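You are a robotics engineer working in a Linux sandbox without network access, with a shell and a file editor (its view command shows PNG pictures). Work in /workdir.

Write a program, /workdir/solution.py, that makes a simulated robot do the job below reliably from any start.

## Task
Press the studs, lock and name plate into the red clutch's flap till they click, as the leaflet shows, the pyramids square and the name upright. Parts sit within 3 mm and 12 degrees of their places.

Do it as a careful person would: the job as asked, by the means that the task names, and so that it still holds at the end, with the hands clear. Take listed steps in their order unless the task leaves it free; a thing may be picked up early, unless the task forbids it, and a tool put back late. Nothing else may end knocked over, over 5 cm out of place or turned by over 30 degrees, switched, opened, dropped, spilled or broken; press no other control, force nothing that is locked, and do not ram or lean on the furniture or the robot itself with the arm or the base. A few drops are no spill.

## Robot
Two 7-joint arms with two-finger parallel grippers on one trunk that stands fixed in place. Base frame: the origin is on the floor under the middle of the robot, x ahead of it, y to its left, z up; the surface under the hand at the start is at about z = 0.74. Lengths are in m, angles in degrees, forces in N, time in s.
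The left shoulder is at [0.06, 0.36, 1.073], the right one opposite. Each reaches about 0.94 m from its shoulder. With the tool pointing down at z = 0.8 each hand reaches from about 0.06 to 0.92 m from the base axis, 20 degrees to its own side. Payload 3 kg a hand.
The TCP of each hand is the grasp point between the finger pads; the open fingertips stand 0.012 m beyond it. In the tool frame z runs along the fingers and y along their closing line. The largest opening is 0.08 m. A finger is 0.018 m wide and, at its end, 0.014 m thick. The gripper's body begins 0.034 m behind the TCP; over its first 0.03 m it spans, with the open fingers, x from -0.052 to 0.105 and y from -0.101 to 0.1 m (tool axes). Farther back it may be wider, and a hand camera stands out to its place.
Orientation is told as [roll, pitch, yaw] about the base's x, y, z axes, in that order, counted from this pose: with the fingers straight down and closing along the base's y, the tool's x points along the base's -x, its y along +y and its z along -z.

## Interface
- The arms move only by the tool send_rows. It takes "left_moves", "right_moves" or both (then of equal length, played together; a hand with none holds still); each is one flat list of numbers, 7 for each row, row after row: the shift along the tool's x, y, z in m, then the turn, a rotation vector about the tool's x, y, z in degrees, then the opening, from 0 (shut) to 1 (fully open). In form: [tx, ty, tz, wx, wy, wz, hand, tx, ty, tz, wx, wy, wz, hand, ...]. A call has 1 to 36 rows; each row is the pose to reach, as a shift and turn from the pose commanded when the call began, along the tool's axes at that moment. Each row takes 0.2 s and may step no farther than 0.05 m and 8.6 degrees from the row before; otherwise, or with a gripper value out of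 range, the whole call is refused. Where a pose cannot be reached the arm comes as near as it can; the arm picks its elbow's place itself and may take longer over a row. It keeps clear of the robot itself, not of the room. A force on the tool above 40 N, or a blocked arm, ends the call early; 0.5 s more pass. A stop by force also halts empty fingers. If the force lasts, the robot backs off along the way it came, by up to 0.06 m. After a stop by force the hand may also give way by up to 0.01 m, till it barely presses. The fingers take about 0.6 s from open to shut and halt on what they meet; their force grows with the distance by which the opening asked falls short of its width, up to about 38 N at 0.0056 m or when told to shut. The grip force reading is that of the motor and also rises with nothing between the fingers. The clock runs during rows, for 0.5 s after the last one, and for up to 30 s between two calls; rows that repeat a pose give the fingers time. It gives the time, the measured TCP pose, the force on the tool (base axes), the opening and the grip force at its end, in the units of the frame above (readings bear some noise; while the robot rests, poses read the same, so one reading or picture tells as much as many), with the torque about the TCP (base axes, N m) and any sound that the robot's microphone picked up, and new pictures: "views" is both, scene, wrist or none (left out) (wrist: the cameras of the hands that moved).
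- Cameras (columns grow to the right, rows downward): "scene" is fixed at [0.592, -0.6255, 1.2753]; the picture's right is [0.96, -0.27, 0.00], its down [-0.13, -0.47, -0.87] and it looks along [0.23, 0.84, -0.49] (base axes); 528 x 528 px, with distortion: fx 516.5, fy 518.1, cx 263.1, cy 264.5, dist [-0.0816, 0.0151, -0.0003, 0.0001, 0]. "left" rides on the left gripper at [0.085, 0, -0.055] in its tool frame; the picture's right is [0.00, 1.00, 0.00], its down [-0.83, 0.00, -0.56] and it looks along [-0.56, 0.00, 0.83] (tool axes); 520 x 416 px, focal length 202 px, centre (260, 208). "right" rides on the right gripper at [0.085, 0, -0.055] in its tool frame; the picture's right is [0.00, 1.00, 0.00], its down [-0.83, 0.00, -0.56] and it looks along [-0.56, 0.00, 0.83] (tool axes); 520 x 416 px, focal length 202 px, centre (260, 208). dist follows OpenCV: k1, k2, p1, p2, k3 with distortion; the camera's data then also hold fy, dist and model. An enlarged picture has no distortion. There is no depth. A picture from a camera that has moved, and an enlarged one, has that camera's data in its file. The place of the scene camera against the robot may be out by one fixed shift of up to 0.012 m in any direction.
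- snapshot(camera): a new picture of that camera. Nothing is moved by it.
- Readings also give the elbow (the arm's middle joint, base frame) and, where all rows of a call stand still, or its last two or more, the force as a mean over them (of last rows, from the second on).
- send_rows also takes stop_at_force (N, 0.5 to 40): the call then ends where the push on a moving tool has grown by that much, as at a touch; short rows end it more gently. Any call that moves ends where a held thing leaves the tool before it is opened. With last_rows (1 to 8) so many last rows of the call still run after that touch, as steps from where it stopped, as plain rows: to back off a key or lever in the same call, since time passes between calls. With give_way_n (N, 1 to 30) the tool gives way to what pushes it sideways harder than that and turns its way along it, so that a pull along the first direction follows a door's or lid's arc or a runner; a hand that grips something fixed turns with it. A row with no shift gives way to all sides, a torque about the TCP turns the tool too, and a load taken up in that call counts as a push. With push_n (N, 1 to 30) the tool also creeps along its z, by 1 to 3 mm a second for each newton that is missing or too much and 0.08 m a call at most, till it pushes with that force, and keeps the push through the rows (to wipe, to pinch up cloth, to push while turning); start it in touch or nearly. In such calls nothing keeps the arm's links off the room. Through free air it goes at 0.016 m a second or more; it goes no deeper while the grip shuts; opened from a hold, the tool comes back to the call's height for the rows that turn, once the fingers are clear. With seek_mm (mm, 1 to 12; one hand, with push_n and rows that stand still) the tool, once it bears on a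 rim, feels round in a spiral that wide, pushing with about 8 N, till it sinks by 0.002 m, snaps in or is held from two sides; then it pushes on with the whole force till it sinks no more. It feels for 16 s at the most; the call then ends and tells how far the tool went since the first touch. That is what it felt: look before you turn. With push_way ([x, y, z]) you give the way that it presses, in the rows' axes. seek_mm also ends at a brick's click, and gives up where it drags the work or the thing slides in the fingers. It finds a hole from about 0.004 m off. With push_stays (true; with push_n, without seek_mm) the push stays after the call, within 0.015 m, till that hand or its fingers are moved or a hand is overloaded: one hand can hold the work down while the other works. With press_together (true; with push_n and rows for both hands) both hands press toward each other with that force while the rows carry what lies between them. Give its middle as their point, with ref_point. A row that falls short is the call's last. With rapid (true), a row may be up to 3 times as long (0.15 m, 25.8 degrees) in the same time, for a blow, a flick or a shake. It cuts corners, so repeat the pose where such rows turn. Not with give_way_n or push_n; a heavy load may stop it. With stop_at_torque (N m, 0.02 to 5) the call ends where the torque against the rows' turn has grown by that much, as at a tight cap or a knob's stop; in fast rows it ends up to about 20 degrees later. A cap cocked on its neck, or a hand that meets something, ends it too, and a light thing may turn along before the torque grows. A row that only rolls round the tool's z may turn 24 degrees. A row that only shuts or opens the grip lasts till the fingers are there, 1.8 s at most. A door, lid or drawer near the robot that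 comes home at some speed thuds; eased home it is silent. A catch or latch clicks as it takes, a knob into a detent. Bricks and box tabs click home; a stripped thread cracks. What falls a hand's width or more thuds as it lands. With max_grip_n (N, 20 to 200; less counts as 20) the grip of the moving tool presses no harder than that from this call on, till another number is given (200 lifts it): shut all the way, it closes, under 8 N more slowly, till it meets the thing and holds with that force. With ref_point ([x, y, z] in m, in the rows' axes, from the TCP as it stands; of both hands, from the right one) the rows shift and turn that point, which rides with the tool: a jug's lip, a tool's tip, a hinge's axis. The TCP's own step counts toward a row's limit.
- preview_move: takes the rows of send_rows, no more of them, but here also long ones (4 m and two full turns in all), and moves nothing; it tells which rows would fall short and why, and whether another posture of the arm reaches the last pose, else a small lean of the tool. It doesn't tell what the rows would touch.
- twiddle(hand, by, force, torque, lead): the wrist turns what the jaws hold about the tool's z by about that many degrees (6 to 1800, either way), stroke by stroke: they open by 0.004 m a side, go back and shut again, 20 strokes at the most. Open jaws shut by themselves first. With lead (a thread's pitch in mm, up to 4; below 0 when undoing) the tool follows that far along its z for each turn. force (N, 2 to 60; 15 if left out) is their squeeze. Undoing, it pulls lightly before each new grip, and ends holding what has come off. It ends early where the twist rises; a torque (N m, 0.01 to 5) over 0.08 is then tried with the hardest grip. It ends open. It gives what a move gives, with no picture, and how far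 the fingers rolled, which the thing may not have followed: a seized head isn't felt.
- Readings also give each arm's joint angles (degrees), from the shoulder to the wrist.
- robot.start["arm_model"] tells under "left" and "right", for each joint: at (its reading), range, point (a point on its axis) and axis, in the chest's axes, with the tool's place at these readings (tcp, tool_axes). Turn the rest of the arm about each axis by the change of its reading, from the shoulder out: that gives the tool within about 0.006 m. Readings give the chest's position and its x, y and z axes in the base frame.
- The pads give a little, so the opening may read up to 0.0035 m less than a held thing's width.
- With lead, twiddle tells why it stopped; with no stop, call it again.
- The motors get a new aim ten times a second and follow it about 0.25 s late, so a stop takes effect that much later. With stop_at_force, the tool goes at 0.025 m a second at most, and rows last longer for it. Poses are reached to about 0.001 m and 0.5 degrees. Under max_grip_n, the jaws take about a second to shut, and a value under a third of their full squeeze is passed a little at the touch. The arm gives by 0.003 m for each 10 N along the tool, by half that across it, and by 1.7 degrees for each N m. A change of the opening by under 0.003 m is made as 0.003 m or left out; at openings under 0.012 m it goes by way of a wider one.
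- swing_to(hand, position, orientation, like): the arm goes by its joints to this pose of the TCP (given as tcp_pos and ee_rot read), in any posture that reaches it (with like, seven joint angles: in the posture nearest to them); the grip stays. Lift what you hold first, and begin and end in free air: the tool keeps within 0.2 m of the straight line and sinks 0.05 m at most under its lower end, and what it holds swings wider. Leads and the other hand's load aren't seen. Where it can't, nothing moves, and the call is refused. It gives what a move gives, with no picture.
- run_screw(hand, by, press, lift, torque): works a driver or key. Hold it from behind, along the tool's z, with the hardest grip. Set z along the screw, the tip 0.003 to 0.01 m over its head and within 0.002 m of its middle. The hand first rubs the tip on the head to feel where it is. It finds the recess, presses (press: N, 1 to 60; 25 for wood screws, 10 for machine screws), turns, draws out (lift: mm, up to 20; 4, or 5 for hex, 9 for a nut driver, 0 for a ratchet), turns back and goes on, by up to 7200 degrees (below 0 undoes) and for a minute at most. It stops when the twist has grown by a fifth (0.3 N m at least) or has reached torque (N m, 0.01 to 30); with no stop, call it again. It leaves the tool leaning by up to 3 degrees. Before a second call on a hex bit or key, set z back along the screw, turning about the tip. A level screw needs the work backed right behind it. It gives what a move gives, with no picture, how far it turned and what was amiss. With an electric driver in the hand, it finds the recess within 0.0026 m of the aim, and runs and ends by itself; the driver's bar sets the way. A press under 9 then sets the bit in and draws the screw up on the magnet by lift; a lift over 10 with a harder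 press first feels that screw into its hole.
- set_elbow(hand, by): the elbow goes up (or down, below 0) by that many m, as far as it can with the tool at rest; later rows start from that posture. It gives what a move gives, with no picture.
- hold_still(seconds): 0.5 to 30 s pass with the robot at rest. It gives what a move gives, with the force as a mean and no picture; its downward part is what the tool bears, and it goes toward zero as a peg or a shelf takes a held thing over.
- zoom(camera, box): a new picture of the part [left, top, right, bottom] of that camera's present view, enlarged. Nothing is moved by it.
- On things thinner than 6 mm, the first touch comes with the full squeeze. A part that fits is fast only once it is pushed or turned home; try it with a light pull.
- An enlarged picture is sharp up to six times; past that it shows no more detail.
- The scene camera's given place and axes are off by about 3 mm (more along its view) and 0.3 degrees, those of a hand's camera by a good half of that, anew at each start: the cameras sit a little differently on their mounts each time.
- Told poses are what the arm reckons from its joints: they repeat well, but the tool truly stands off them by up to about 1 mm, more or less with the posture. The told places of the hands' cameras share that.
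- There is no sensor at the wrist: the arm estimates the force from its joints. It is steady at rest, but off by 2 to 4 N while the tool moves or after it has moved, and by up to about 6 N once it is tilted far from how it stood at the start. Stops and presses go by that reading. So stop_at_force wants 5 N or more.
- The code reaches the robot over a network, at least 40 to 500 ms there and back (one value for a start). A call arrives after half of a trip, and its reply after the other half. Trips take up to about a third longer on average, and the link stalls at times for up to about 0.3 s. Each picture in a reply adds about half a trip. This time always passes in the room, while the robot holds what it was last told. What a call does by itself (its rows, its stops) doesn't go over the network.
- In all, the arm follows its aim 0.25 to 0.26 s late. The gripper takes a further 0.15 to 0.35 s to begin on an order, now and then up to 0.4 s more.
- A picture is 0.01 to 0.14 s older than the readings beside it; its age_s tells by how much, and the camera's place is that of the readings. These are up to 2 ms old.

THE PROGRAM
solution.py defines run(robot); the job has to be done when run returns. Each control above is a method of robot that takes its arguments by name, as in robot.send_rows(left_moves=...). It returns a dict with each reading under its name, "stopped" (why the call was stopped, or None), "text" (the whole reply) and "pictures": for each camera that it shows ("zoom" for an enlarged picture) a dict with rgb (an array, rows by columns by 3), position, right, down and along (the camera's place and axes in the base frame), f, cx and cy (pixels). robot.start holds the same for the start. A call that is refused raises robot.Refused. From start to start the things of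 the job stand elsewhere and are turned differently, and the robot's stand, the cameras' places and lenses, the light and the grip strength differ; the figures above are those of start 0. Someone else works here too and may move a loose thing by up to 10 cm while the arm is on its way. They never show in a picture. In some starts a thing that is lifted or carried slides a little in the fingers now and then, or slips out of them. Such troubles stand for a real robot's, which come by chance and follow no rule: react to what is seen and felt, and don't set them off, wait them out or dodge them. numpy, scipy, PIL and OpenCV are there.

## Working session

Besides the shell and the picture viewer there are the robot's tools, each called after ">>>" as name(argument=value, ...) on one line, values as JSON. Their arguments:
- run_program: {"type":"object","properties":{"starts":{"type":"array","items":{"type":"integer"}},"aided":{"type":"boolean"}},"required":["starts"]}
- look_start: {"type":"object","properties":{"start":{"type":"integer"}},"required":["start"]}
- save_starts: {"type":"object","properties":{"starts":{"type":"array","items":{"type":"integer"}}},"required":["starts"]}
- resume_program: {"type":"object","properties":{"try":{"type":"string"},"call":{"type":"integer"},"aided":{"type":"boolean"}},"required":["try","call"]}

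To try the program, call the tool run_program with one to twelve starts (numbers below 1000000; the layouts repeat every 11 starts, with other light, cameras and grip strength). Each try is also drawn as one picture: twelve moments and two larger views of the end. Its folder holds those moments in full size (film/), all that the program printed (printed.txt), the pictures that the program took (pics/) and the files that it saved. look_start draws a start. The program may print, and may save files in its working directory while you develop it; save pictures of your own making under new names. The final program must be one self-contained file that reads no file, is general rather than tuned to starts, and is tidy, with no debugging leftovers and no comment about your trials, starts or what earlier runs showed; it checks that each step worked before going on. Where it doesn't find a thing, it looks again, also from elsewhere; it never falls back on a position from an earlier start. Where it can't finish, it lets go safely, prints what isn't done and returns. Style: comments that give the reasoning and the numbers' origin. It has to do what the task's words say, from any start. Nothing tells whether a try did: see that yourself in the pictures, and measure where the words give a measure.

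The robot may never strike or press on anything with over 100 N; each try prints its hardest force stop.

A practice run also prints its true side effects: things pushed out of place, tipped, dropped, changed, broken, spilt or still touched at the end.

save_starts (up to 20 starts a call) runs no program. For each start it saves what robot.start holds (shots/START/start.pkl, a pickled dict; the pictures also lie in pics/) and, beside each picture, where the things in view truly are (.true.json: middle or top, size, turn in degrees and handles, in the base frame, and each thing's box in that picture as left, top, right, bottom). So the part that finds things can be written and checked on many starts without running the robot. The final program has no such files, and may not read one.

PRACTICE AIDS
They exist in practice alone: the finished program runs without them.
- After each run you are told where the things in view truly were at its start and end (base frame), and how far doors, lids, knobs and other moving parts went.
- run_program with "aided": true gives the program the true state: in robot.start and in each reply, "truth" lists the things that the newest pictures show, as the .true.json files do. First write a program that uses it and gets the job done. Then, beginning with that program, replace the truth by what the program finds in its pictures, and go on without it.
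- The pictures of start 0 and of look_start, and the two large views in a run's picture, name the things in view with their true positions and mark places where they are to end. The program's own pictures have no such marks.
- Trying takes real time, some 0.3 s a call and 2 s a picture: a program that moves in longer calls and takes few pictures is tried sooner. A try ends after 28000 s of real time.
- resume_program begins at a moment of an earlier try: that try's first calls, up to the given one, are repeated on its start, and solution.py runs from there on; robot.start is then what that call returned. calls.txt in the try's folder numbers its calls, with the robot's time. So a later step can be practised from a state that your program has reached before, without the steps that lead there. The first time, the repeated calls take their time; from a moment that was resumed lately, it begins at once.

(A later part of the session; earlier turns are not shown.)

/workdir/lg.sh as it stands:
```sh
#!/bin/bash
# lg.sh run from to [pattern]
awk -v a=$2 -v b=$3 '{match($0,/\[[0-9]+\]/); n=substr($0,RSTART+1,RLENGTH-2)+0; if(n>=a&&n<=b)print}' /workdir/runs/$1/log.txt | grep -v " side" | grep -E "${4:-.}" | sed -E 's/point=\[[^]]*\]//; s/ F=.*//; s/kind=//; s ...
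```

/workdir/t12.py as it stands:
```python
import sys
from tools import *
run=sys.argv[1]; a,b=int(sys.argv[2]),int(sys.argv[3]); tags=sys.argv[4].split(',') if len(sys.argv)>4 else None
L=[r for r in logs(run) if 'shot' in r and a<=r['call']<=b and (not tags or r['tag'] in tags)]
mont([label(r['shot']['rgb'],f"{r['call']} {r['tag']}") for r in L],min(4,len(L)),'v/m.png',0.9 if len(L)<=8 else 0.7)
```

>>> run_program(starts=[25,29,33,37,41,45,49,53,57,61,65,69], aided=true)

```text
start 25: the program ran to its end; ended at 232 s after 119 calls; force stops 0; side effects: none; picture: runs/037_start25/film.png
truly, at the start (base frame, m): pyramid stud middle [0.771, 0.276, 0.767], turned -90.0 degrees; pyramid stud middle [0.771, 0.23, 0.767], turned -90.0 degrees; pyramid stud middle [0.771, 0.184, 0.767], turned -90.0 degrees; pyramid stud middle [0.771, 0.138, 0.767], turned -90.0 degrees; dome stud middle [0.771, -0.194, 0.767], turned -90.0 degrees; dome stud middle [0.771, -0.24, 0.767], turned -90.0 degrees; dome stud middle [0.771, -0.286, 0.767], turned -90.0 degrees; dome stud middle [0.771, -0.332, 0.767], turned -90.0 degrees; cone stud middle [0.851, 0.243, 0.768], turned -90.0 degrees; cone stud middle [0.851, 0.197, 0.768], turned -90.0 degrees; cone stud middle [0.851, 0.151, 0.768], turned -90.0 degrees; turn lock middle [0.851, -0.217, 0.77], turned -90.0 degrees; name plate middle [0.851, -0.303, 0.764], turned -90.0 degrees; box clutch middle [0.786, -0.028, 0.771], turned -90.0 degrees; clutch board middle [0.826, -0.028, 0.752], turned -90.0 degrees
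truly, at the end (base frame, m): pyramid stud middle [0.771, 0.276, 0.767], turned -90.0 degrees; pyramid stud middle [0.771, 0.23, 0.767], turned -90.0 degrees; pyramid stud middle [0.771, 0.184, 0.767], turned -90.0 degrees; pyramid stud middle [0.771, 0.138, 0.767], turned -90.0 degrees; dome stud middle [0.771, -0.194, 0.767], turned -90.0 degrees; dome stud middle [0.771, -0.24, 0.767], turned -90.0 degrees; dome stud middle [0.771, -0.286, 0.767], turned -90.0 degrees; dome stud middle [0.771, -0.332, 0.767], turned -90.0 degrees; cone stud middle [0.851, 0.243, 0.768], turned -90.0 degrees; cone stud middle [0.851, 0.197, 0.768], turned -90.0 degrees; cone stud middle [0.851, 0.151, 0.768], turned -90.0 degrees; turn lock middle [0.763, -0.028, 0.796], turned -90.0 degrees; name plate middle [0.825, -0.028, 0.79], turned -91.0 degrees
truly, parts that move: parcel scale switch turns from -7 (shut) to 7 (open) degrees: -7 at the start, -7 to -7 on the way, -7 at the end
Trying again, as the part slipped out of the right hand.
Trying again, as the part slipped out of the right hand.
Not done: 3 x cone stud, 4 x dome stud, 4 x pyramid stud.

start 29: the program ran to its end; ended at 364 s after 168 calls; force stops 0; side effects: none; picture: runs/037_start29/film.png
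truly, at the start (base frame, m): pyramid stud middle [0.771, 0.326, 0.767], turned -90.0 degrees; pyramid stud middle [0.771, 0.28, 0.767], turned -90.0 degrees; pyramid stud middle [0.771, 0.234, 0.767], turned -90.0 degrees; pyramid stud middle [0.771, 0.188, 0.767], turned -90.0 degrees; dome stud middle [0.771, -0.144, 0.767], turned -90.0 degrees; dome stud middle [0.771, -0.19, 0.767], turned -90.0 degrees; dome stud middle [0.771, -0.236, 0.767], turned -90.0 degrees; dome stud middle [0.771, -0.282, 0.767], turned -90.0 degrees; cone stud middle [0.851, 0.293, 0.768], turned -90.0 degrees; cone stud middle [0.851, 0.247, 0.768], turned -90.0 degrees; cone stud middle [0.851, 0.201, 0.768], turned -90.0 degrees; turn lock middle [0.851, -0.167, 0.77], turned -90.0 degrees; name plate middle [0.851, -0.253, 0.764], turned -90.0 degrees; box clutch middle [0.786, 0.022, 0.771], turned -90.0 degrees; clutch board middle [0.826, 0.022, 0.752], turned -90.0 degrees
truly, at the end (base frame, m): pyramid stud middle [0.771, 0.326, 0.767], turned -90.0 degrees; pyramid stud middle [0.771, 0.28, 0.767], turned -90.0 degrees; pyramid stud middle [0.771, 0.234, 0.767], turned -90.0 degrees; pyramid stud middle [0.771, 0.188, 0.767], turned -90.0 degrees; dome stud middle [0.771, -0.144, 0.767], turned -90.0 degrees; dome stud middle [0.771, -0.19, 0.767], turned -90.0 degrees; dome stud middle [0.771, -0.236, 0.767], turned -90.0 degrees; dome stud middle [0.771, -0.282, 0.767], turned -90.0 degrees; cone stud middle [0.851, 0.293, 0.768], turned -90.0 degrees; cone stud middle [0.851, 0.247, 0.768], turned -90.0 degrees; cone stud middle [0.851, 0.201, 0.768], turned -90.0 degrees; turn lock middle [0.763, 0.022, 0.796], turned -90.0 degrees; name plate middle [0.825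, 0.022, 0.79], turned -90.0 degrees; parcel scale switch middle [0.75, -0.704, 0.945], turned to -7.0 degrees (shut -7.0, open 7.0)
truly, parts that move: parcel scale switch turns from -7 (shut) to 7 (open) degrees: -7 at the start, -7 to -7 on the way, -7 at the end
Trying again, as the part slipped out of the right hand.
Trying again, as the part slipped out of the right hand.
Not done: 3 x cone stud, 4 x dome stud, 4 x pyramid stud.

start 33: the program ran to its end; ended at 302 s after 148 calls; force stops 0; side effects: none; picture: runs/037_start33/film.png
truly, at the start (base frame, m): pyramid stud middle [0.771, 0.426, 0.767], turned -90.0 degrees; pyramid stud middle [0.771, 0.38, 0.767], turned -90.0 degrees; pyramid stud middle [0.771, 0.334, 0.767], turned -90.0 degrees; pyramid stud middle [0.771, 0.288, 0.767], turned -90.0 degrees; dome stud middle [0.771, -0.044, 0.767], turned -90.0 degrees; dome stud middle [0.771, -0.09, 0.767], turned -90.0 degrees; dome stud middle [0.771, -0.136, 0.767], turned -90.0 degrees; dome stud middle [0.771, -0.182, 0.767], turned -90.0 degrees; cone stud middle [0.851, 0.393, 0.768], turned -90.0 degrees; cone stud middle [0.851, 0.347, 0.768], turned -90.0 degrees; cone stud middle [0.851, 0.301, 0.768], turned -90.0 degrees; turn lock middle [0.851, -0.067, 0.77], turned -90.0 degrees; name plate middle [0.851, -0.153, 0.764], turned -90.0 degrees; box clutch middle [0.786, 0.122, 0.771], turned -90.0 degrees
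truly, at the end (base frame, m): pyramid stud middle [0.771, 0.426, 0.767], turned -90.0 degrees; pyramid stud middle [0.771, 0.38, 0.767], turned -90.0 degrees; pyramid stud middle [0.771, 0.334, 0.767], turned -90.0 degrees; pyramid stud middle [0.771, 0.288, 0.767], turned -90.0 degrees; dome stud middle [0.771, -0.044, 0.767], turned -90.0 degrees; dome stud middle [0.771, -0.09, 0.767], turned -90.0 degrees; dome stud middle [0.771, -0.136, 0.767], turned -90.0 degrees; dome stud middle [0.771, -0.182, 0.767], turned -90.0 degrees; cone stud middle [0.851, 0.393, 0.768], turned -90.0 degrees; cone stud middle [0.851, 0.347, 0.768], turned -90.0 degrees; cone stud middle [0.851, 0.301, 0.768], turned -90.0 degrees; turn lock middle [0.763, 0.122, 0.796], turned 90.0 degrees; name plate middle [0.825, 0.122, 0.79], turned -90.0 degrees; parcel scale switch middle [0.75, -0.604, 0.945], turned to -7.0 degrees (shut -7.0, open 7.0)
truly, parts that move: parcel scale switch turns from -7 (shut) to 7 (open) degrees: -7 at the start, -7 to -7 on the way, -7 at the end
Trying again, as the part slipped out of the right hand.
Trying again, as the part slipped out of the right hand.
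Not done: 3 x cone stud, 4 x dome stud, 4 x pyramid stud.

start 37: the program ran to its end; ended at 258 s after 140 calls; force stops 0; side effects: none; picture: runs/037_start37/film.png
truly, at the start (base frame, m): pyramid stud middle [0.771, 0.276, 0.767], turned -90.0 degrees; pyramid stud middle [0.771, 0.23, 0.767], turned -90.0 degrees; pyramid stud middle [0.771, 0.184, 0.767], turned -90.0 degrees; pyramid stud middle [0.771, 0.138, 0.767], turned -90.0 degrees; dome stud middle [0.771, -0.194, 0.767], turned -90.0 degrees; dome stud middle [0.771, -0.24, 0.767], turned -90.0 degrees; dome stud middle [0.771, -0.286, 0.767], turned -90.0 degrees; dome stud middle [0.771, -0.332, 0.767], turned -90.0 degrees; cone stud middle [0.851, 0.243, 0.768], turned -90.0 degrees; cone stud middle [0.851, 0.197, 0.768], turned -90.0 degrees; cone stud middle [0.851, 0.151, 0.768], turned -90.0 degrees; turn lock middle [0.851, -0.217, 0.77], turned -90.0 degrees; name plate middle [0.851, -0.303, 0.764], turned -90.0 degrees; box clutch middle [0.786, -0.028, 0.771], turned -90.0 degrees; clutch board middle [0.826, -0.028, 0.752], turned -90.0 degrees
truly, at the end (base frame, m): pyramid stud middle [0.771, 0.276, 0.767], turned -90.0 degrees; pyramid stud middle [0.771, 0.23, 0.767], turned -90.0 degrees; pyramid stud middle [0.771, 0.184, 0.767], turned -90.0 degrees; pyramid stud middle [0.771, 0.138, 0.767], turned -90.0 degrees; dome stud middle [0.771, -0.194, 0.767], turned -90.0 degrees; dome stud middle [0.771, -0.24, 0.767], turned -90.0 degrees; dome stud middle [0.771, -0.286, 0.767], turned -90.0 degrees; dome stud middle [0.771, -0.332, 0.767], turned -90.0 degrees; cone stud middle [0.851, 0.243, 0.768], turned -90.0 degrees; cone stud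 middle [0.851, 0.197, 0.768], turned -90.0 degrees; cone stud middle [0.851, 0.151, 0.768], turned -90.0 degrees; turn lock middle [0.763, -0.028, 0.796], turned 89.0 degrees; name plate middle [0.825, -0.028, 0.79], turned -90.0 degrees; parcel scale switch middle [0.75, -0.754, 0.945], turned to -7.0 degrees (shut -7.0, open 7.0)
truly, parts that move: parcel scale switch turns from -7 (shut) to 7 (open) degrees: -7 at the start, -7 to -7 on the way, -7 at the end
Trying again, as the part slipped out of the right hand.
Trying again, as the part slipped out of the right hand.
Not done: 3 x cone stud, 4 x dome stud, 4 x pyramid stud.

start 41: the program ran to its end; ended at 305 s after 143 calls; force stops 0; side effects: none; picture: runs/037_start41/film.png
truly, at the start (base frame, m): pyramid stud middle [0.771, 0.326, 0.767], turned -90.0 degrees; pyramid stud middle [0.771, 0.28, 0.767], turned -90.0 degrees; pyramid stud middle [0.771, 0.234, 0.767], turned -90.0 degrees; pyramid stud middle [0.771, 0.188, 0.767], turned -90.0 degrees; dome stud middle [0.771, -0.144, 0.767], turned -90.0 degrees; dome stud middle [0.771, -0.19, 0.767], turned -90.0 degrees; dome stud middle [0.771, -0.236, 0.767], turned -90.0 degrees; dome stud middle [0.771, -0.282, 0.767], turned -90.0 degrees; cone stud middle [0.851, 0.293, 0.768], turned -90.0 degrees; cone stud middle [0.851, 0.247, 0.768], turned -90.0 degrees; cone stud middle [0.851, 0.201, 0.768], turned -90.0 degrees; turn lock middle [0.851, -0.167, 0.77], turned -90.0 degrees; name plate middle [0.851, -0.253, 0.764], turned -90.0 degrees; box clutch middle [0.786, 0.022, 0.771], turned -90.0 degrees; clutch board middle [0.826, 0.022, 0.752], turned -90.0 degrees
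truly, at the end (base frame, m): pyramid stud middle [0.771, 0.326, 0.767], turned -90.0 degrees; pyramid stud middle [0.771, 0.28, 0.767], turned -90.0 degrees; pyramid stud middle [0.771, 0.234, 0.767], turned -90.0 degrees; pyramid stud middle [0.771, 0.188, 0.767], turned -90.0 degrees; dome stud middle [0.771, -0.144, 0.767], turned -90.0 degrees; dome stud middle [0.771, -0.19, 0.767], turned -90.0 degrees; dome stud middle [0.771, -0.236, 0.767], turned -90.0 degrees; dome stud middle [0.771, -0.282, 0.767], turned -90.0 degrees; cone stud middle [0.851, 0.293, 0.768], turned -90.0 degrees; cone stud middle [0.851, 0.247, 0.768], turned -90.0 degrees; cone stud middle [0.851, 0.201, 0.768], turned -90.0 degrees; turn lock middle [0.763, 0.023, 0.796], turned -90.0 degrees; name plate middle [0.825, 0.023, 0.79], turned -90.0 degrees; parcel scale switch middle [0.75, -0.704, 0.945], turned to -7.0 degrees (shut -7.0, open 7.0)
truly, parts that move: parcel scale switch turns from -7 (shut) to 7 (open) degrees: -7 at the start, -7 to -7 on the way, -7 at the end
Trying again, as the part slipped out of the right hand.
Trying again, as the part slipped out of the right hand.
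Not done: 3 x cone stud, 4 x dome stud, 4 x pyramid stud.

start 45: the program ran to its end; ended at 447 s after 185 calls; force stops 0; side effects: none; picture: runs/037_start45/film.png
truly, at the start (base frame, m): pyramid stud middle [0.771, 0.426, 0.767], turned -90.0 degrees; pyramid stud middle [0.771, 0.38, 0.767], turned -90.0 degrees; pyramid stud middle [0.771, 0.334, 0.767], turned -90.0 degrees; pyramid stud middle [0.771, 0.288, 0.767], turned -90.0 degrees; dome stud middle [0.771, -0.044, 0.767], turned -90.0 degrees; dome stud middle [0.771, -0.09, 0.767], turned -90.0 degrees; dome stud middle [0.771, -0.136, 0.767], turned -90.0 degrees; dome stud middle [0.771, -0.182, 0.767], turned -90.0 degrees; cone stud middle [0.851, 0.393, 0.768], turned -90.0 degrees; cone stud middle [0.851, 0.347, 0.768], turned -90.0 degrees; cone stud middle [0.851, 0.301, 0.768], turned -90.0 degrees; turn lock middle [0.851, -0.067, 0.77], turned -90.0 degrees; name plate middle [0.851, -0.153, 0.764], turned -90.0 degrees; box clutch middle [0.786, 0.122, 0.771], turned -90.0 degrees
truly, at the end (base frame, m): pyramid stud middle [0.771, 0.426, 0.767], turned -90.0 degrees; pyramid stud middle [0.771, 0.38, 0.767], turned -90.0 degrees; pyramid stud middle [0.771, 0.334, 0.767], turned -90.0 degrees; pyramid stud middle [0.771, 0.288, 0.767], turned -90.0 degrees; dome stud middle [0.771, -0.044, 0.767], turned -90.0 degrees; dome stud middle [0.771, -0.09, 0.767], turned -90.0 degrees; dome stud middle [0.771, -0.136, 0.767], turned -90.0 degrees; dome stud middle [0.771, -0.182, 0.767], turned -90.0 degrees; cone stud middle [0.851, 0.393, 0.768], turned -90.0 degrees; cone stud middle [0.851, 0.347, 0.768], turned -90.0 degrees; cone stud middle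 [0.851, 0.301, 0.768], turned -90.0 degrees; turn lock middle [0.763, 0.122, 0.796], turned -90.0 degrees; name plate middle [0.825, 0.122, 0.79], turned -90.0 degrees; parcel scale switch middle [0.75, -0.604, 0.945], turned to -7.0 degrees (shut -7.0, open 7.0)
truly, parts that move: parcel scale switch turns from -7 (shut) to 7 (open) degrees: -7 at the start, -7 to -7 on the way, -7 at the end
Trying again, as the part slipped out of the right hand.
Trying again, as the part slipped out of the right hand.
Not done: 3 x cone stud, 4 x dome stud, 4 x pyramid stud.

start 49: the program ran to its end; ended at 121 s after 49 calls; force stops 0; side effects: none; picture: runs/037_start49/film.png
truly, at the start (base frame, m): pyramid stud middle [0.771, 0.326, 0.767], turned -90.0 degrees; pyramid stud middle [0.771, 0.28, 0.767], turned -90.0 degrees; pyramid stud middle [0.771, 0.234, 0.767], turned -90.0 degrees; pyramid stud middle [0.771, 0.188, 0.767], turned -90.0 degrees; dome stud middle [0.771, -0.144, 0.767], turned -90.0 degrees; dome stud middle [0.771, -0.19, 0.767], turned -90.0 degrees; dome stud middle [0.771, -0.236, 0.767], turned -90.0 degrees; dome stud middle [0.771, -0.282, 0.767], turned -90.0 degrees; cone stud middle [0.851, 0.293, 0.768], turned -90.0 degrees; cone stud middle [0.851, 0.247, 0.768], turned -90.0 degrees; cone stud middle [0.851, 0.201, 0.768], turned -90.0 degrees; turn lock middle [0.851, -0.167, 0.77], turned -90.0 degrees; name plate middle [0.851, -0.253, 0.764], turned -90.0 degrees; box clutch middle [0.786, 0.022, 0.771], turned -90.0 degrees
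truly, at the end (base frame, m): pyramid stud middle [0.771, 0.326, 0.767], turned -90.0 degrees; pyramid stud middle [0.771, 0.28, 0.767], turned -90.0 degrees; pyramid stud middle [0.771, 0.234, 0.767], turned -90.0 degrees; pyramid stud middle [0.771, 0.188, 0.767], turned -90.0 degrees; dome stud middle [0.771, -0.144, 0.767], turned -90.0 degrees; dome stud middle [0.771, -0.19, 0.767], turned -90.0 degrees; dome stud middle [0.771, -0.236, 0.767], turned -90.0 degrees; dome stud middle [0.771, -0.282, 0.767], turned -90.0 degrees; cone stud middle [0.851, 0.293, 0.768], turned -90.0 degrees; cone stud middle [0.851, 0.247, 0.768], turned -90.0 degrees; cone stud middle [0.851, 0.201, 0.768], turned -90.0 degrees; turn lock middle [0.851, -0.167, 0.77], turned -90.0 degrees; name plate middle [0.851, -0.189, 0.778], turned -93.0 degrees
Trying again, as the part slipped out of the right hand.
The fingers can't get at the name plate at [ 0.9 -0.2  0.8].
FAILED not every name plate has clicked home
The fingers can't get at the turn lock at [ 0.9 -0.2  0.8].
FAILED not every turn lock has clicked home
Not done: 3 x cone stud, 1 x name plate, 1 x turn lock, 4 x dome stud, 4 x pyramid stud.

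start 53: the program ran to its end; ended at 660 s after 284 calls; force stops 0; side effects: none; picture: runs/037_start53/film.png
truly, at the start (base frame, m): pyramid stud middle [0.771, 0.326, 0.767], turned -90.0 degrees; pyramid stud middle [0.771, 0.28, 0.767], turned -90.0 degrees; pyramid stud middle [0.771, 0.234, 0.767], turned -90.0 degrees; pyramid stud middle [0.771, 0.188, 0.767], turned -90.0 degrees; dome stud middle [0.771, -0.144, 0.767], turned -90.0 degrees; dome stud middle [0.771, -0.19, 0.767], turned -90.0 degrees; dome stud middle [0.771, -0.236, 0.767], turned -90.0 degrees; dome stud middle [0.771, -0.282, 0.767], turned -90.0 degrees; cone stud middle [0.851, 0.293, 0.768], turned -90.0 degrees; cone stud middle [0.851, 0.247, 0.768], turned -90.0 degrees; cone stud middle [0.851, 0.201, 0.768], turned -90.0 degrees; turn lock middle [0.851, -0.167, 0.77], turned -90.0 degrees; name plate middle [0.851, -0.253, 0.764], turned -90.0 degrees; box clutch middle [0.786, 0.022, 0.771], turned -90.0 degrees
truly, at the end (base frame, m): dome stud middle [0.771, -0.144, 0.767], turned -90.0 degrees; dome stud middle [0.771, -0.19, 0.767], turned -90.0 degrees; dome stud middle [0.771, -0.236, 0.767], turned -90.0 degrees; dome stud middle [0.771, -0.282, 0.767], turned -90.0 degrees; turn lock middle [0.763, 0.022, 0.796], turned -90.0 degrees
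truly, parts that move: parcel scale switch turns from -7 (shut) to 7 (open) degrees: -7 at the start, -7 to -7 on the way, -7 at the end
Trying again, as the part slipped out of the right hand.
Trying again, as the part slipped out of the right hand.
Not done: 3 x cone stud, 4 x dome stud, 4 x pyramid stud.

start 57: the program ran to its end; ended at 401 s after 163 calls; force stops 0; side effects: none; picture: runs/037_start57/film.png
truly, at the start (base frame, m): pyramid stud middle [0.771, 0.326, 0.767], turned -90.0 degrees; pyramid stud middle [0.771, 0.28, 0.767], turned -90.0 degrees; pyramid stud middle [0.771, 0.234, 0.767], turned -90.0 degrees; pyramid stud middle [0.771, 0.188, 0.767], turned -90.0 degrees; dome stud middle [0.771, -0.144, 0.767], turned -90.0 degrees; dome stud middle [0.771, -0.19, 0.767], turned -90.0 degrees; dome stud middle [0.771, -0.236, 0.767], turned -90.0 degrees; dome stud middle [0.771, -0.282, 0.767], turned -90.0 degrees; cone stud middle [0.851, 0.293, 0.768], turned -90.0 degrees; cone stud middle [0.851, 0.247, 0.768], turned -90.0 degrees; cone stud middle [0.851, 0.201, 0.768], turned -90.0 degrees; turn lock middle [0.851, -0.167, 0.77], turned -90.0 degrees; name plate middle [0.851, -0.253, 0.764], turned -90.0 degrees; box clutch middle [0.786, 0.022, 0.771], turned -90.0 degrees
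truly, at the end (base frame, m): pyramid stud middle [0.771, 0.326, 0.767], turned -90.0 degrees; pyramid stud middle [0.771, 0.28, 0.767], turned -90.0 degrees; pyramid stud middle [0.771, 0.234, 0.767], turned -90.0 degrees; pyramid stud middle [0.771, 0.188, 0.767], turned -90.0 degrees; dome stud middle [0.771, -0.144, 0.767], turned -90.0 degrees; dome stud middle [0.771, -0.19, 0.767], turned -90.0 degrees; dome stud middle [0.771, -0.236, 0.767], turned -90.0 degrees; dome stud middle [0.771, -0.282, 0.767], turned -90.0 degrees; cone stud middle [0.851, 0.293, 0.768], turned -90.0 degrees; cone stud middle [0.851, 0.247, 0.768], turned -90.0 degrees; cone stud middle [0.851, 0.201, 0.768], turned -90.0 degrees; turn lock middle [0.763, 0.022, 0.796], turned 89.0 degrees; name plate middle [0.825, 0.022, 0.79], turned -90.0 degrees; parcel scale switch middle [0.75, -0.704, 0.945], turned to -7.0 degrees (shut -7.0, open 7.0)
truly, parts that move: parcel scale switch turns from -7 (shut) to 7 (open) degrees: -7 at the start, -7 to -7 on the way, -7 at the end
Trying again, as the part slipped out of the right hand.
Trying again, as the part slipped out of the right hand.
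Not done: 3 x cone stud, 4 x dome stud, 4 x pyramid stud.

start 61: the program ran to its end; ended at 251 s after 125 calls; force stops 0; side effects: none; picture: runs/037_start61/film.png
truly, at the start (base frame, m): pyramid stud middle [0.771, 0.426, 0.767], turned -90.0 degrees; pyramid stud middle [0.771, 0.38, 0.767], turned -90.0 degrees; pyramid stud middle [0.771, 0.334, 0.767], turned -90.0 degrees; pyramid stud middle [0.771, 0.288, 0.767], turned -90.0 degrees; dome stud middle [0.771, -0.044, 0.767], turned -90.0 degrees; dome stud middle [0.771, -0.09, 0.767], turned -90.0 degrees; dome stud middle [0.771, -0.136, 0.767], turned -90.0 degrees; dome stud middle [0.771, -0.182, 0.767], turned -90.0 degrees; cone stud middle [0.851, 0.393, 0.768], turned -90.0 degrees; cone stud middle [0.851, 0.347, 0.768], turned -90.0 degrees; cone stud middle [0.851, 0.301, 0.768], turned -90.0 degrees; turn lock middle [0.851, -0.067, 0.77], turned -90.0 degrees; name plate middle [0.851, -0.153, 0.764], turned -90.0 degrees; box clutch middle [0.786, 0.122, 0.771], turned -90.0 degrees
truly, at the end (base frame, m): pyramid stud middle [0.771, 0.426, 0.767], turned -90.0 degrees; pyramid stud middle [0.771, 0.38, 0.767], turned -90.0 degrees; pyramid stud middle [0.771, 0.334, 0.767], turned -90.0 degrees; pyramid stud middle [0.771, 0.288, 0.767], turned -90.0 degrees; dome stud middle [0.771, -0.044, 0.767], turned -90.0 degrees; dome stud middle [0.771, -0.09, 0.767], turned -90.0 degrees; dome stud middle [0.771, -0.136, 0.767], turned -90.0 degrees; dome stud middle [0.771, -0.182, 0.767], turned -90.0 degrees; cone stud middle [0.851, 0.393, 0.768], turned -90.0 degrees; cone stud middle [0.851, 0.347, 0.768], turned -90.0 degrees; cone stud middle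 [0.851, 0.301, 0.768], turned -90.0 degrees; turn lock middle [0.764, 0.122, 0.796], turned -90.0 degrees; name plate middle [0.826, 0.122, 0.79], turned -90.0 degrees; parcel scale switch middle [0.75, -0.604, 0.945], turned to -7.0 degrees (shut -7.0, open 7.0)
truly, parts that move: parcel scale switch turns from -7 (shut) to 7 (open) degrees: -7 at the start, -7 to -7 on the way, -7 at the end
Trying again, as the part slipped out of the right hand.
Trying again, as the part slipped out of the right hand.
Not done: 3 x cone stud, 4 x dome stud, 4 x pyramid stud.

start 65: the program ran to its end; ended at 367 s after 166 calls; force stops 0; side effects: none; picture: runs/037_start65/film.png
truly, at the start (base frame, m): pyramid stud middle [0.771, 0.326, 0.767], turned -90.0 degrees; pyramid stud middle [0.771, 0.28, 0.767], turned -90.0 degrees; pyramid stud middle [0.771, 0.234, 0.767], turned -90.0 degrees; pyramid stud middle [0.771, 0.188, 0.767], turned -90.0 degrees; dome stud middle [0.771, -0.144, 0.767], turned -90.0 degrees; dome stud middle [0.771, -0.19, 0.767], turned -90.0 degrees; dome stud middle [0.771, -0.236, 0.767], turned -90.0 degrees; dome stud middle [0.771, -0.282, 0.767], turned -90.0 degrees; cone stud middle [0.851, 0.293, 0.768], turned -90.0 degrees; cone stud middle [0.851, 0.247, 0.768], turned -90.0 degrees; cone stud middle [0.851, 0.201, 0.768], turned -90.0 degrees; turn lock middle [0.851, -0.167, 0.77], turned -90.0 degrees; name plate middle [0.851, -0.253, 0.764], turned -90.0 degrees; box clutch middle [0.786, 0.022, 0.771], turned -90.0 degrees
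truly, at the end (base frame, m): pyramid stud middle [0.771, 0.326, 0.767], turned -90.0 degrees; pyramid stud middle [0.771, 0.28, 0.767], turned -90.0 degrees; pyramid stud middle [0.771, 0.234, 0.767], turned -90.0 degrees; pyramid stud middle [0.771, 0.188, 0.767], turned -90.0 degrees; dome stud middle [0.771, -0.144, 0.767], turned -90.0 degrees; dome stud middle [0.771, -0.19, 0.767], turned -90.0 degrees; dome stud middle [0.771, -0.236, 0.767], turned -90.0 degrees; dome stud middle [0.771, -0.282, 0.767], turned -90.0 degrees; cone stud middle [0.851, 0.293, 0.768], turned -90.0 degrees; cone stud middle [0.851, 0.247, 0.768], turned -90.0 degrees; cone stud middle [0.851, 0.201, 0.768], turned -90.0 degrees; turn lock middle [0.763, 0.022, 0.796], turned 90.0 degrees; name plate middle [0.825, 0.022, 0.79], turned -90.0 degrees; parcel scale switch middle [0.75, -0.704, 0.945], turned to -7.0 degrees (shut -7.0, open 7.0)
truly, parts that move: parcel scale switch turns from -7 (shut) to 7 (open) degrees: -7 at the start, -7 to -7 on the way, -7 at the end
Trying again, as the part slipped out of the right hand.
Trying again, as the part slipped out of the right hand.
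Trying again, as the fingers did not close on the turn lock.
Not done: 3 x cone stud, 4 x dome stud, 4 x pyramid stud.

start 69: the program ran to its end; ended at 292 s after 140 calls; force stops 0; side effects: none; picture: runs/037_start69/film.png
truly, at the start (base frame, m): pyramid stud middle [0.771, 0.276, 0.767], turned -90.0 degrees; pyramid stud middle [0.771, 0.23, 0.767], turned -90.0 degrees; pyramid stud middle [0.771, 0.184, 0.767], turned -90.0 degrees; pyramid stud middle [0.771, 0.138, 0.767], turned -90.0 degrees; dome stud middle [0.771, -0.194, 0.767], turned -90.0 degrees; dome stud middle [0.771, -0.24, 0.767], turned -90.0 degrees; dome stud middle [0.771, -0.286, 0.767], turned -90.0 degrees; dome stud middle [0.771, -0.332, 0.767], turned -90.0 degrees; cone stud middle [0.851, 0.243, 0.768], turned -90.0 degrees; cone stud middle [0.851, 0.197, 0.768], turned -90.0 degrees; cone stud middle [0.851, 0.151, 0.768], turned -90.0 degrees; turn lock middle [0.851, -0.217, 0.77], turned -90.0 degrees; name plate middle [0.851, -0.303, 0.764], turned -90.0 degrees; box clutch middle [0.786, -0.028, 0.771], turned -90.0 degrees; clutch board middle [0.826, -0.028, 0.752], turned -90.0 degrees
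truly, at the end (base frame, m): pyramid stud middle [0.771, 0.276, 0.767], turned -90.0 degrees; pyramid stud middle [0.771, 0.23, 0.767], turned -90.0 degrees; pyramid stud middle [0.771, 0.184, 0.767], turned -90.0 degrees; pyramid stud middle [0.771, 0.138, 0.767], turned -90.0 degrees; dome stud middle [0.771, -0.194, 0.767], turned -90.0 degrees; dome stud middle [0.771, -0.24, 0.767], turned -90.0 degrees; dome stud middle [0.771, -0.286, 0.767], turned -90.0 degrees; dome stud middle [0.771, -0.332, 0.767], turned -90.0 degrees; cone stud middle [0.851, 0.243, 0.768], turned -90.0 degrees; cone stud middle [0.851, 0.197, 0.768], turned -90.0 degrees; cone stud middle [0.851, 0.151, 0.768], turned -90.0 degrees; turn lock middle [0.764, -0.028, 0.796], turned -90.0 degrees; name plate middle [0.826, -0.028, 0.79], turned -90.0 degrees
Trying again, as the part slipped out of the right hand.
Trying again, as the part slipped out of the right hand.
Not done: 3 x cone stud, 4 x dome stud, 4 x pyramid stud.
```

```bash
cd /workdir && W=200 ./lg.sh 037_start49 25 60; W=170 ./lg.sh 037_start53 25 300 "lying|LEG|trouble|DROP|press|drag|untw"; python3 t12.py 037_start49 30 60
```

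```text
[25] 54.2 down at=[-0.2 0.5 -0.3] stopped=False lean=22.8 toe=[ 848.6 -252.3 765.6] f=[1.7, -0.6, 1.0] tq=[-1. -1.3 -0.3] q=[5.3, 60.0, 2.9, 76.4, -12.6, 21.3, -163.3]
[27] 56.1 gripped name plate part=[ 851.8 -252.8 764.3]/0.3 opening=50.8 width=52.0 TRUE-part=[-0.8 -0.2 -0.3] yaw -90.0 tilt 0
[30] 60.9 DROP name plate f=0.22 at=[ 850.9 -191.5 836.6]
[32] 65.0 trouble what=the part slipped out of the right hand
[37] 73.8 flap flap=[793.9 21.9 791.7]/-0.0 holes=14 TRUE-flap=[ 1.1 0.1 -1.7] yaw -90.0
[40] 80.0 search name plate points=[[ 775.8 -212.5 758. ] [ 775.8 -175.1 758. ] [ 836.9 -86.7 771. ] [ 851.5 -70. 771. ] [ 851. -200. 771. ]]
[42] 81.7 top name plate points=[[ 850.9 -200.6 771. ]]
[48] 88.4 lying name plate part=[ 852.1 -186.8 762.6]/-179.8 tilt=22.57 fit=1.13 TRUE-part=[-1.3 -2.1 15.9] yaw -93.0 tilt 34
[31] 58.9 DROP name plate f=0.0 at=[ 850.2 -250.4 836. ]
[33] 62.2 trouble what=the part slipped out of the right hand
[49] 85.2 lying name plate part=[ 822. -211.5 756.8]/-174.7 tilt=173.06 fit=2.6 TRUE-part=[-1. 0.5 -0.3] yaw -85.0 tilt 180
[49] 85.2 LEG name plate hand=right out=186.06 grip=[-4.1 0.2 -6.7] off=0.0 play=8.0 tilt=50.0 give=0 to=None cost=12.5
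[70] 143.1 lying name plate part=[588.5 17.5 745.8]/-34.5 tilt=178.15 fit=2.48 TRUE-part=[-0.6 0.5 -1.3] yaw 56.0 tilt 180
[70] 143.1 LEG name plate hand=left out=-2.03 grip=[-2.8 -0.2 -6.2] off=0.0 play=8.0 tilt=50.0 give=0 to=None cost=11.93
[90] 189.8 lying name plate part=[588.2 22.4 744.5]/-142.7 tilt=177.14 fit=2.55 TRUE-part=[-0.2 0.6 -0. ] yaw 127.0 tilt 180
[90] 189.8 LEG name plate hand=left out=247.61 grip=[-0.5 -0. -7.4] off=0.0 play=8.0 tilt=50.0 give=0 to=None cost=12.99
[110] 240.7 lying name plate part=[587.9 22.3 744.2]/-141.6 tilt=176.88 fit=2.45 TRUE-part=[0.1 0.6 0.3] yaw -52.0 tilt 180
[110] 240.7 LEG name plate hand=left out=252.63 grip=[-0.5 -0.1 -7.7] off=0.0 play=8.0 tilt=50.0 give=0 to=None cost=13.3
[130] 292.8 lying name plate part=[587.6 23.1 744.6]/36.6 tilt=178.17 fit=2.48 TRUE-part=[-0.6 0.9 -0.1] yaw 126.0 tilt 180
[130] 292.8 LEG name plate hand=left out=67.33 grip=[-2.7 -0.2 -7.5] off=0.0 play=8.0 tilt=50.0 give=0 to=None cost=12.92
[150] 336.4 lying name plate part=[588. 22.6 744.9]/37.6 tilt=177.46 fit=2.54 TRUE-part=[-1. 0.4 -0.4] yaw 128.0 tilt 180
[150] 336.4 LEG name plate hand=left out=247.28 grip=[-3.3 -0.2 -9.8] off=50.0 play=8.0 tilt=-32.0 give=0 to=None cost=12.92
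[170] 388.4 lying name plate part=[587.5 22.8 747.7]/37.6 tilt=89.81 fit=1.49 TRUE-part=[-0.9 0.9 0.3] yaw -52.0 tilt 90
[170] 388.4 LEG name plate hand=left out=253.17 grip=[ 7.2 -0.2 6.5] off=32.0 play=8.0 tilt=50.0 give=0 to=None cost=10.38
[190] 451.5 lying name plate part=[585.8 21.9 744.2]/-142.9 tilt=37.95 fit=2.25 TRUE-part=[-0.5 1.3 1.2] yaw 127.0 tilt 38
[190] 451.5 LEG name plate hand=left out=247.3 grip=[ 2.1 0.3 11.5] off=50.0 play=8.0 tilt=-30.0 give=0 to=None cost=4.97
[210] 502.4 lying name plate part=[584.3 19.7 744.2]/36.4 tilt=41.56 fit=2.34 TRUE-part=[-0. 1.5 1.2] yaw -54.0 tilt 38
[210] 502.4 LEG name plate hand=right out=-0.42 grip=[ 0.6 0. 16.1] off=18.56 play=8.0 tilt=23.0 give=0 to=[31. 0.] cost=7.42
[222] 539.0 press moved=[ 1. 0.1 -2.8] click=True
[224] 541.9 LEG turn lock hand=right out=13.77 grip=[ 1.4 0. 15.9] off=20.0 play=8.0 tilt=20.0 give=0 to=[-31. 0.] cost=6.6
[232] 554.2 DROP turn lock f=0.9 at=[769.2 5. 836.6]
[234] 557.4 trouble what=the part slipped out of the right hand
[249] 577.3 lying turn lock part=[765.6 11.7 796.2]/-0.0 tilt=0.0 fit=3.05 TRUE-part=[-0.6 0.3 -0.2] yaw -90.0 tilt 0
[249] 577.3 LEG turn lock hand=left out=26.36 grip=[-2.6 -0. 9.5] off=20.0 play=8.0 tilt=-12.0 give=0 to=None cost=3.01
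[269] 617.8 lying turn lock part=[584.1 19.2 745.5]/36.1 tilt=26.07 fit=2.92 TRUE-part=[-1. 1.3 -0.5] yaw -54.0 tilt 27
[269] 617.8 LEG turn lock hand=right out=-0.19 grip=[ 1.4 0. 15.9] off=6.16 play=8.0 tilt=20.0 give=0 to=[-31. 0.] cost=6.49
[281] 652.6 press moved=[ 0.2 0.1 -2.7] click=True
```

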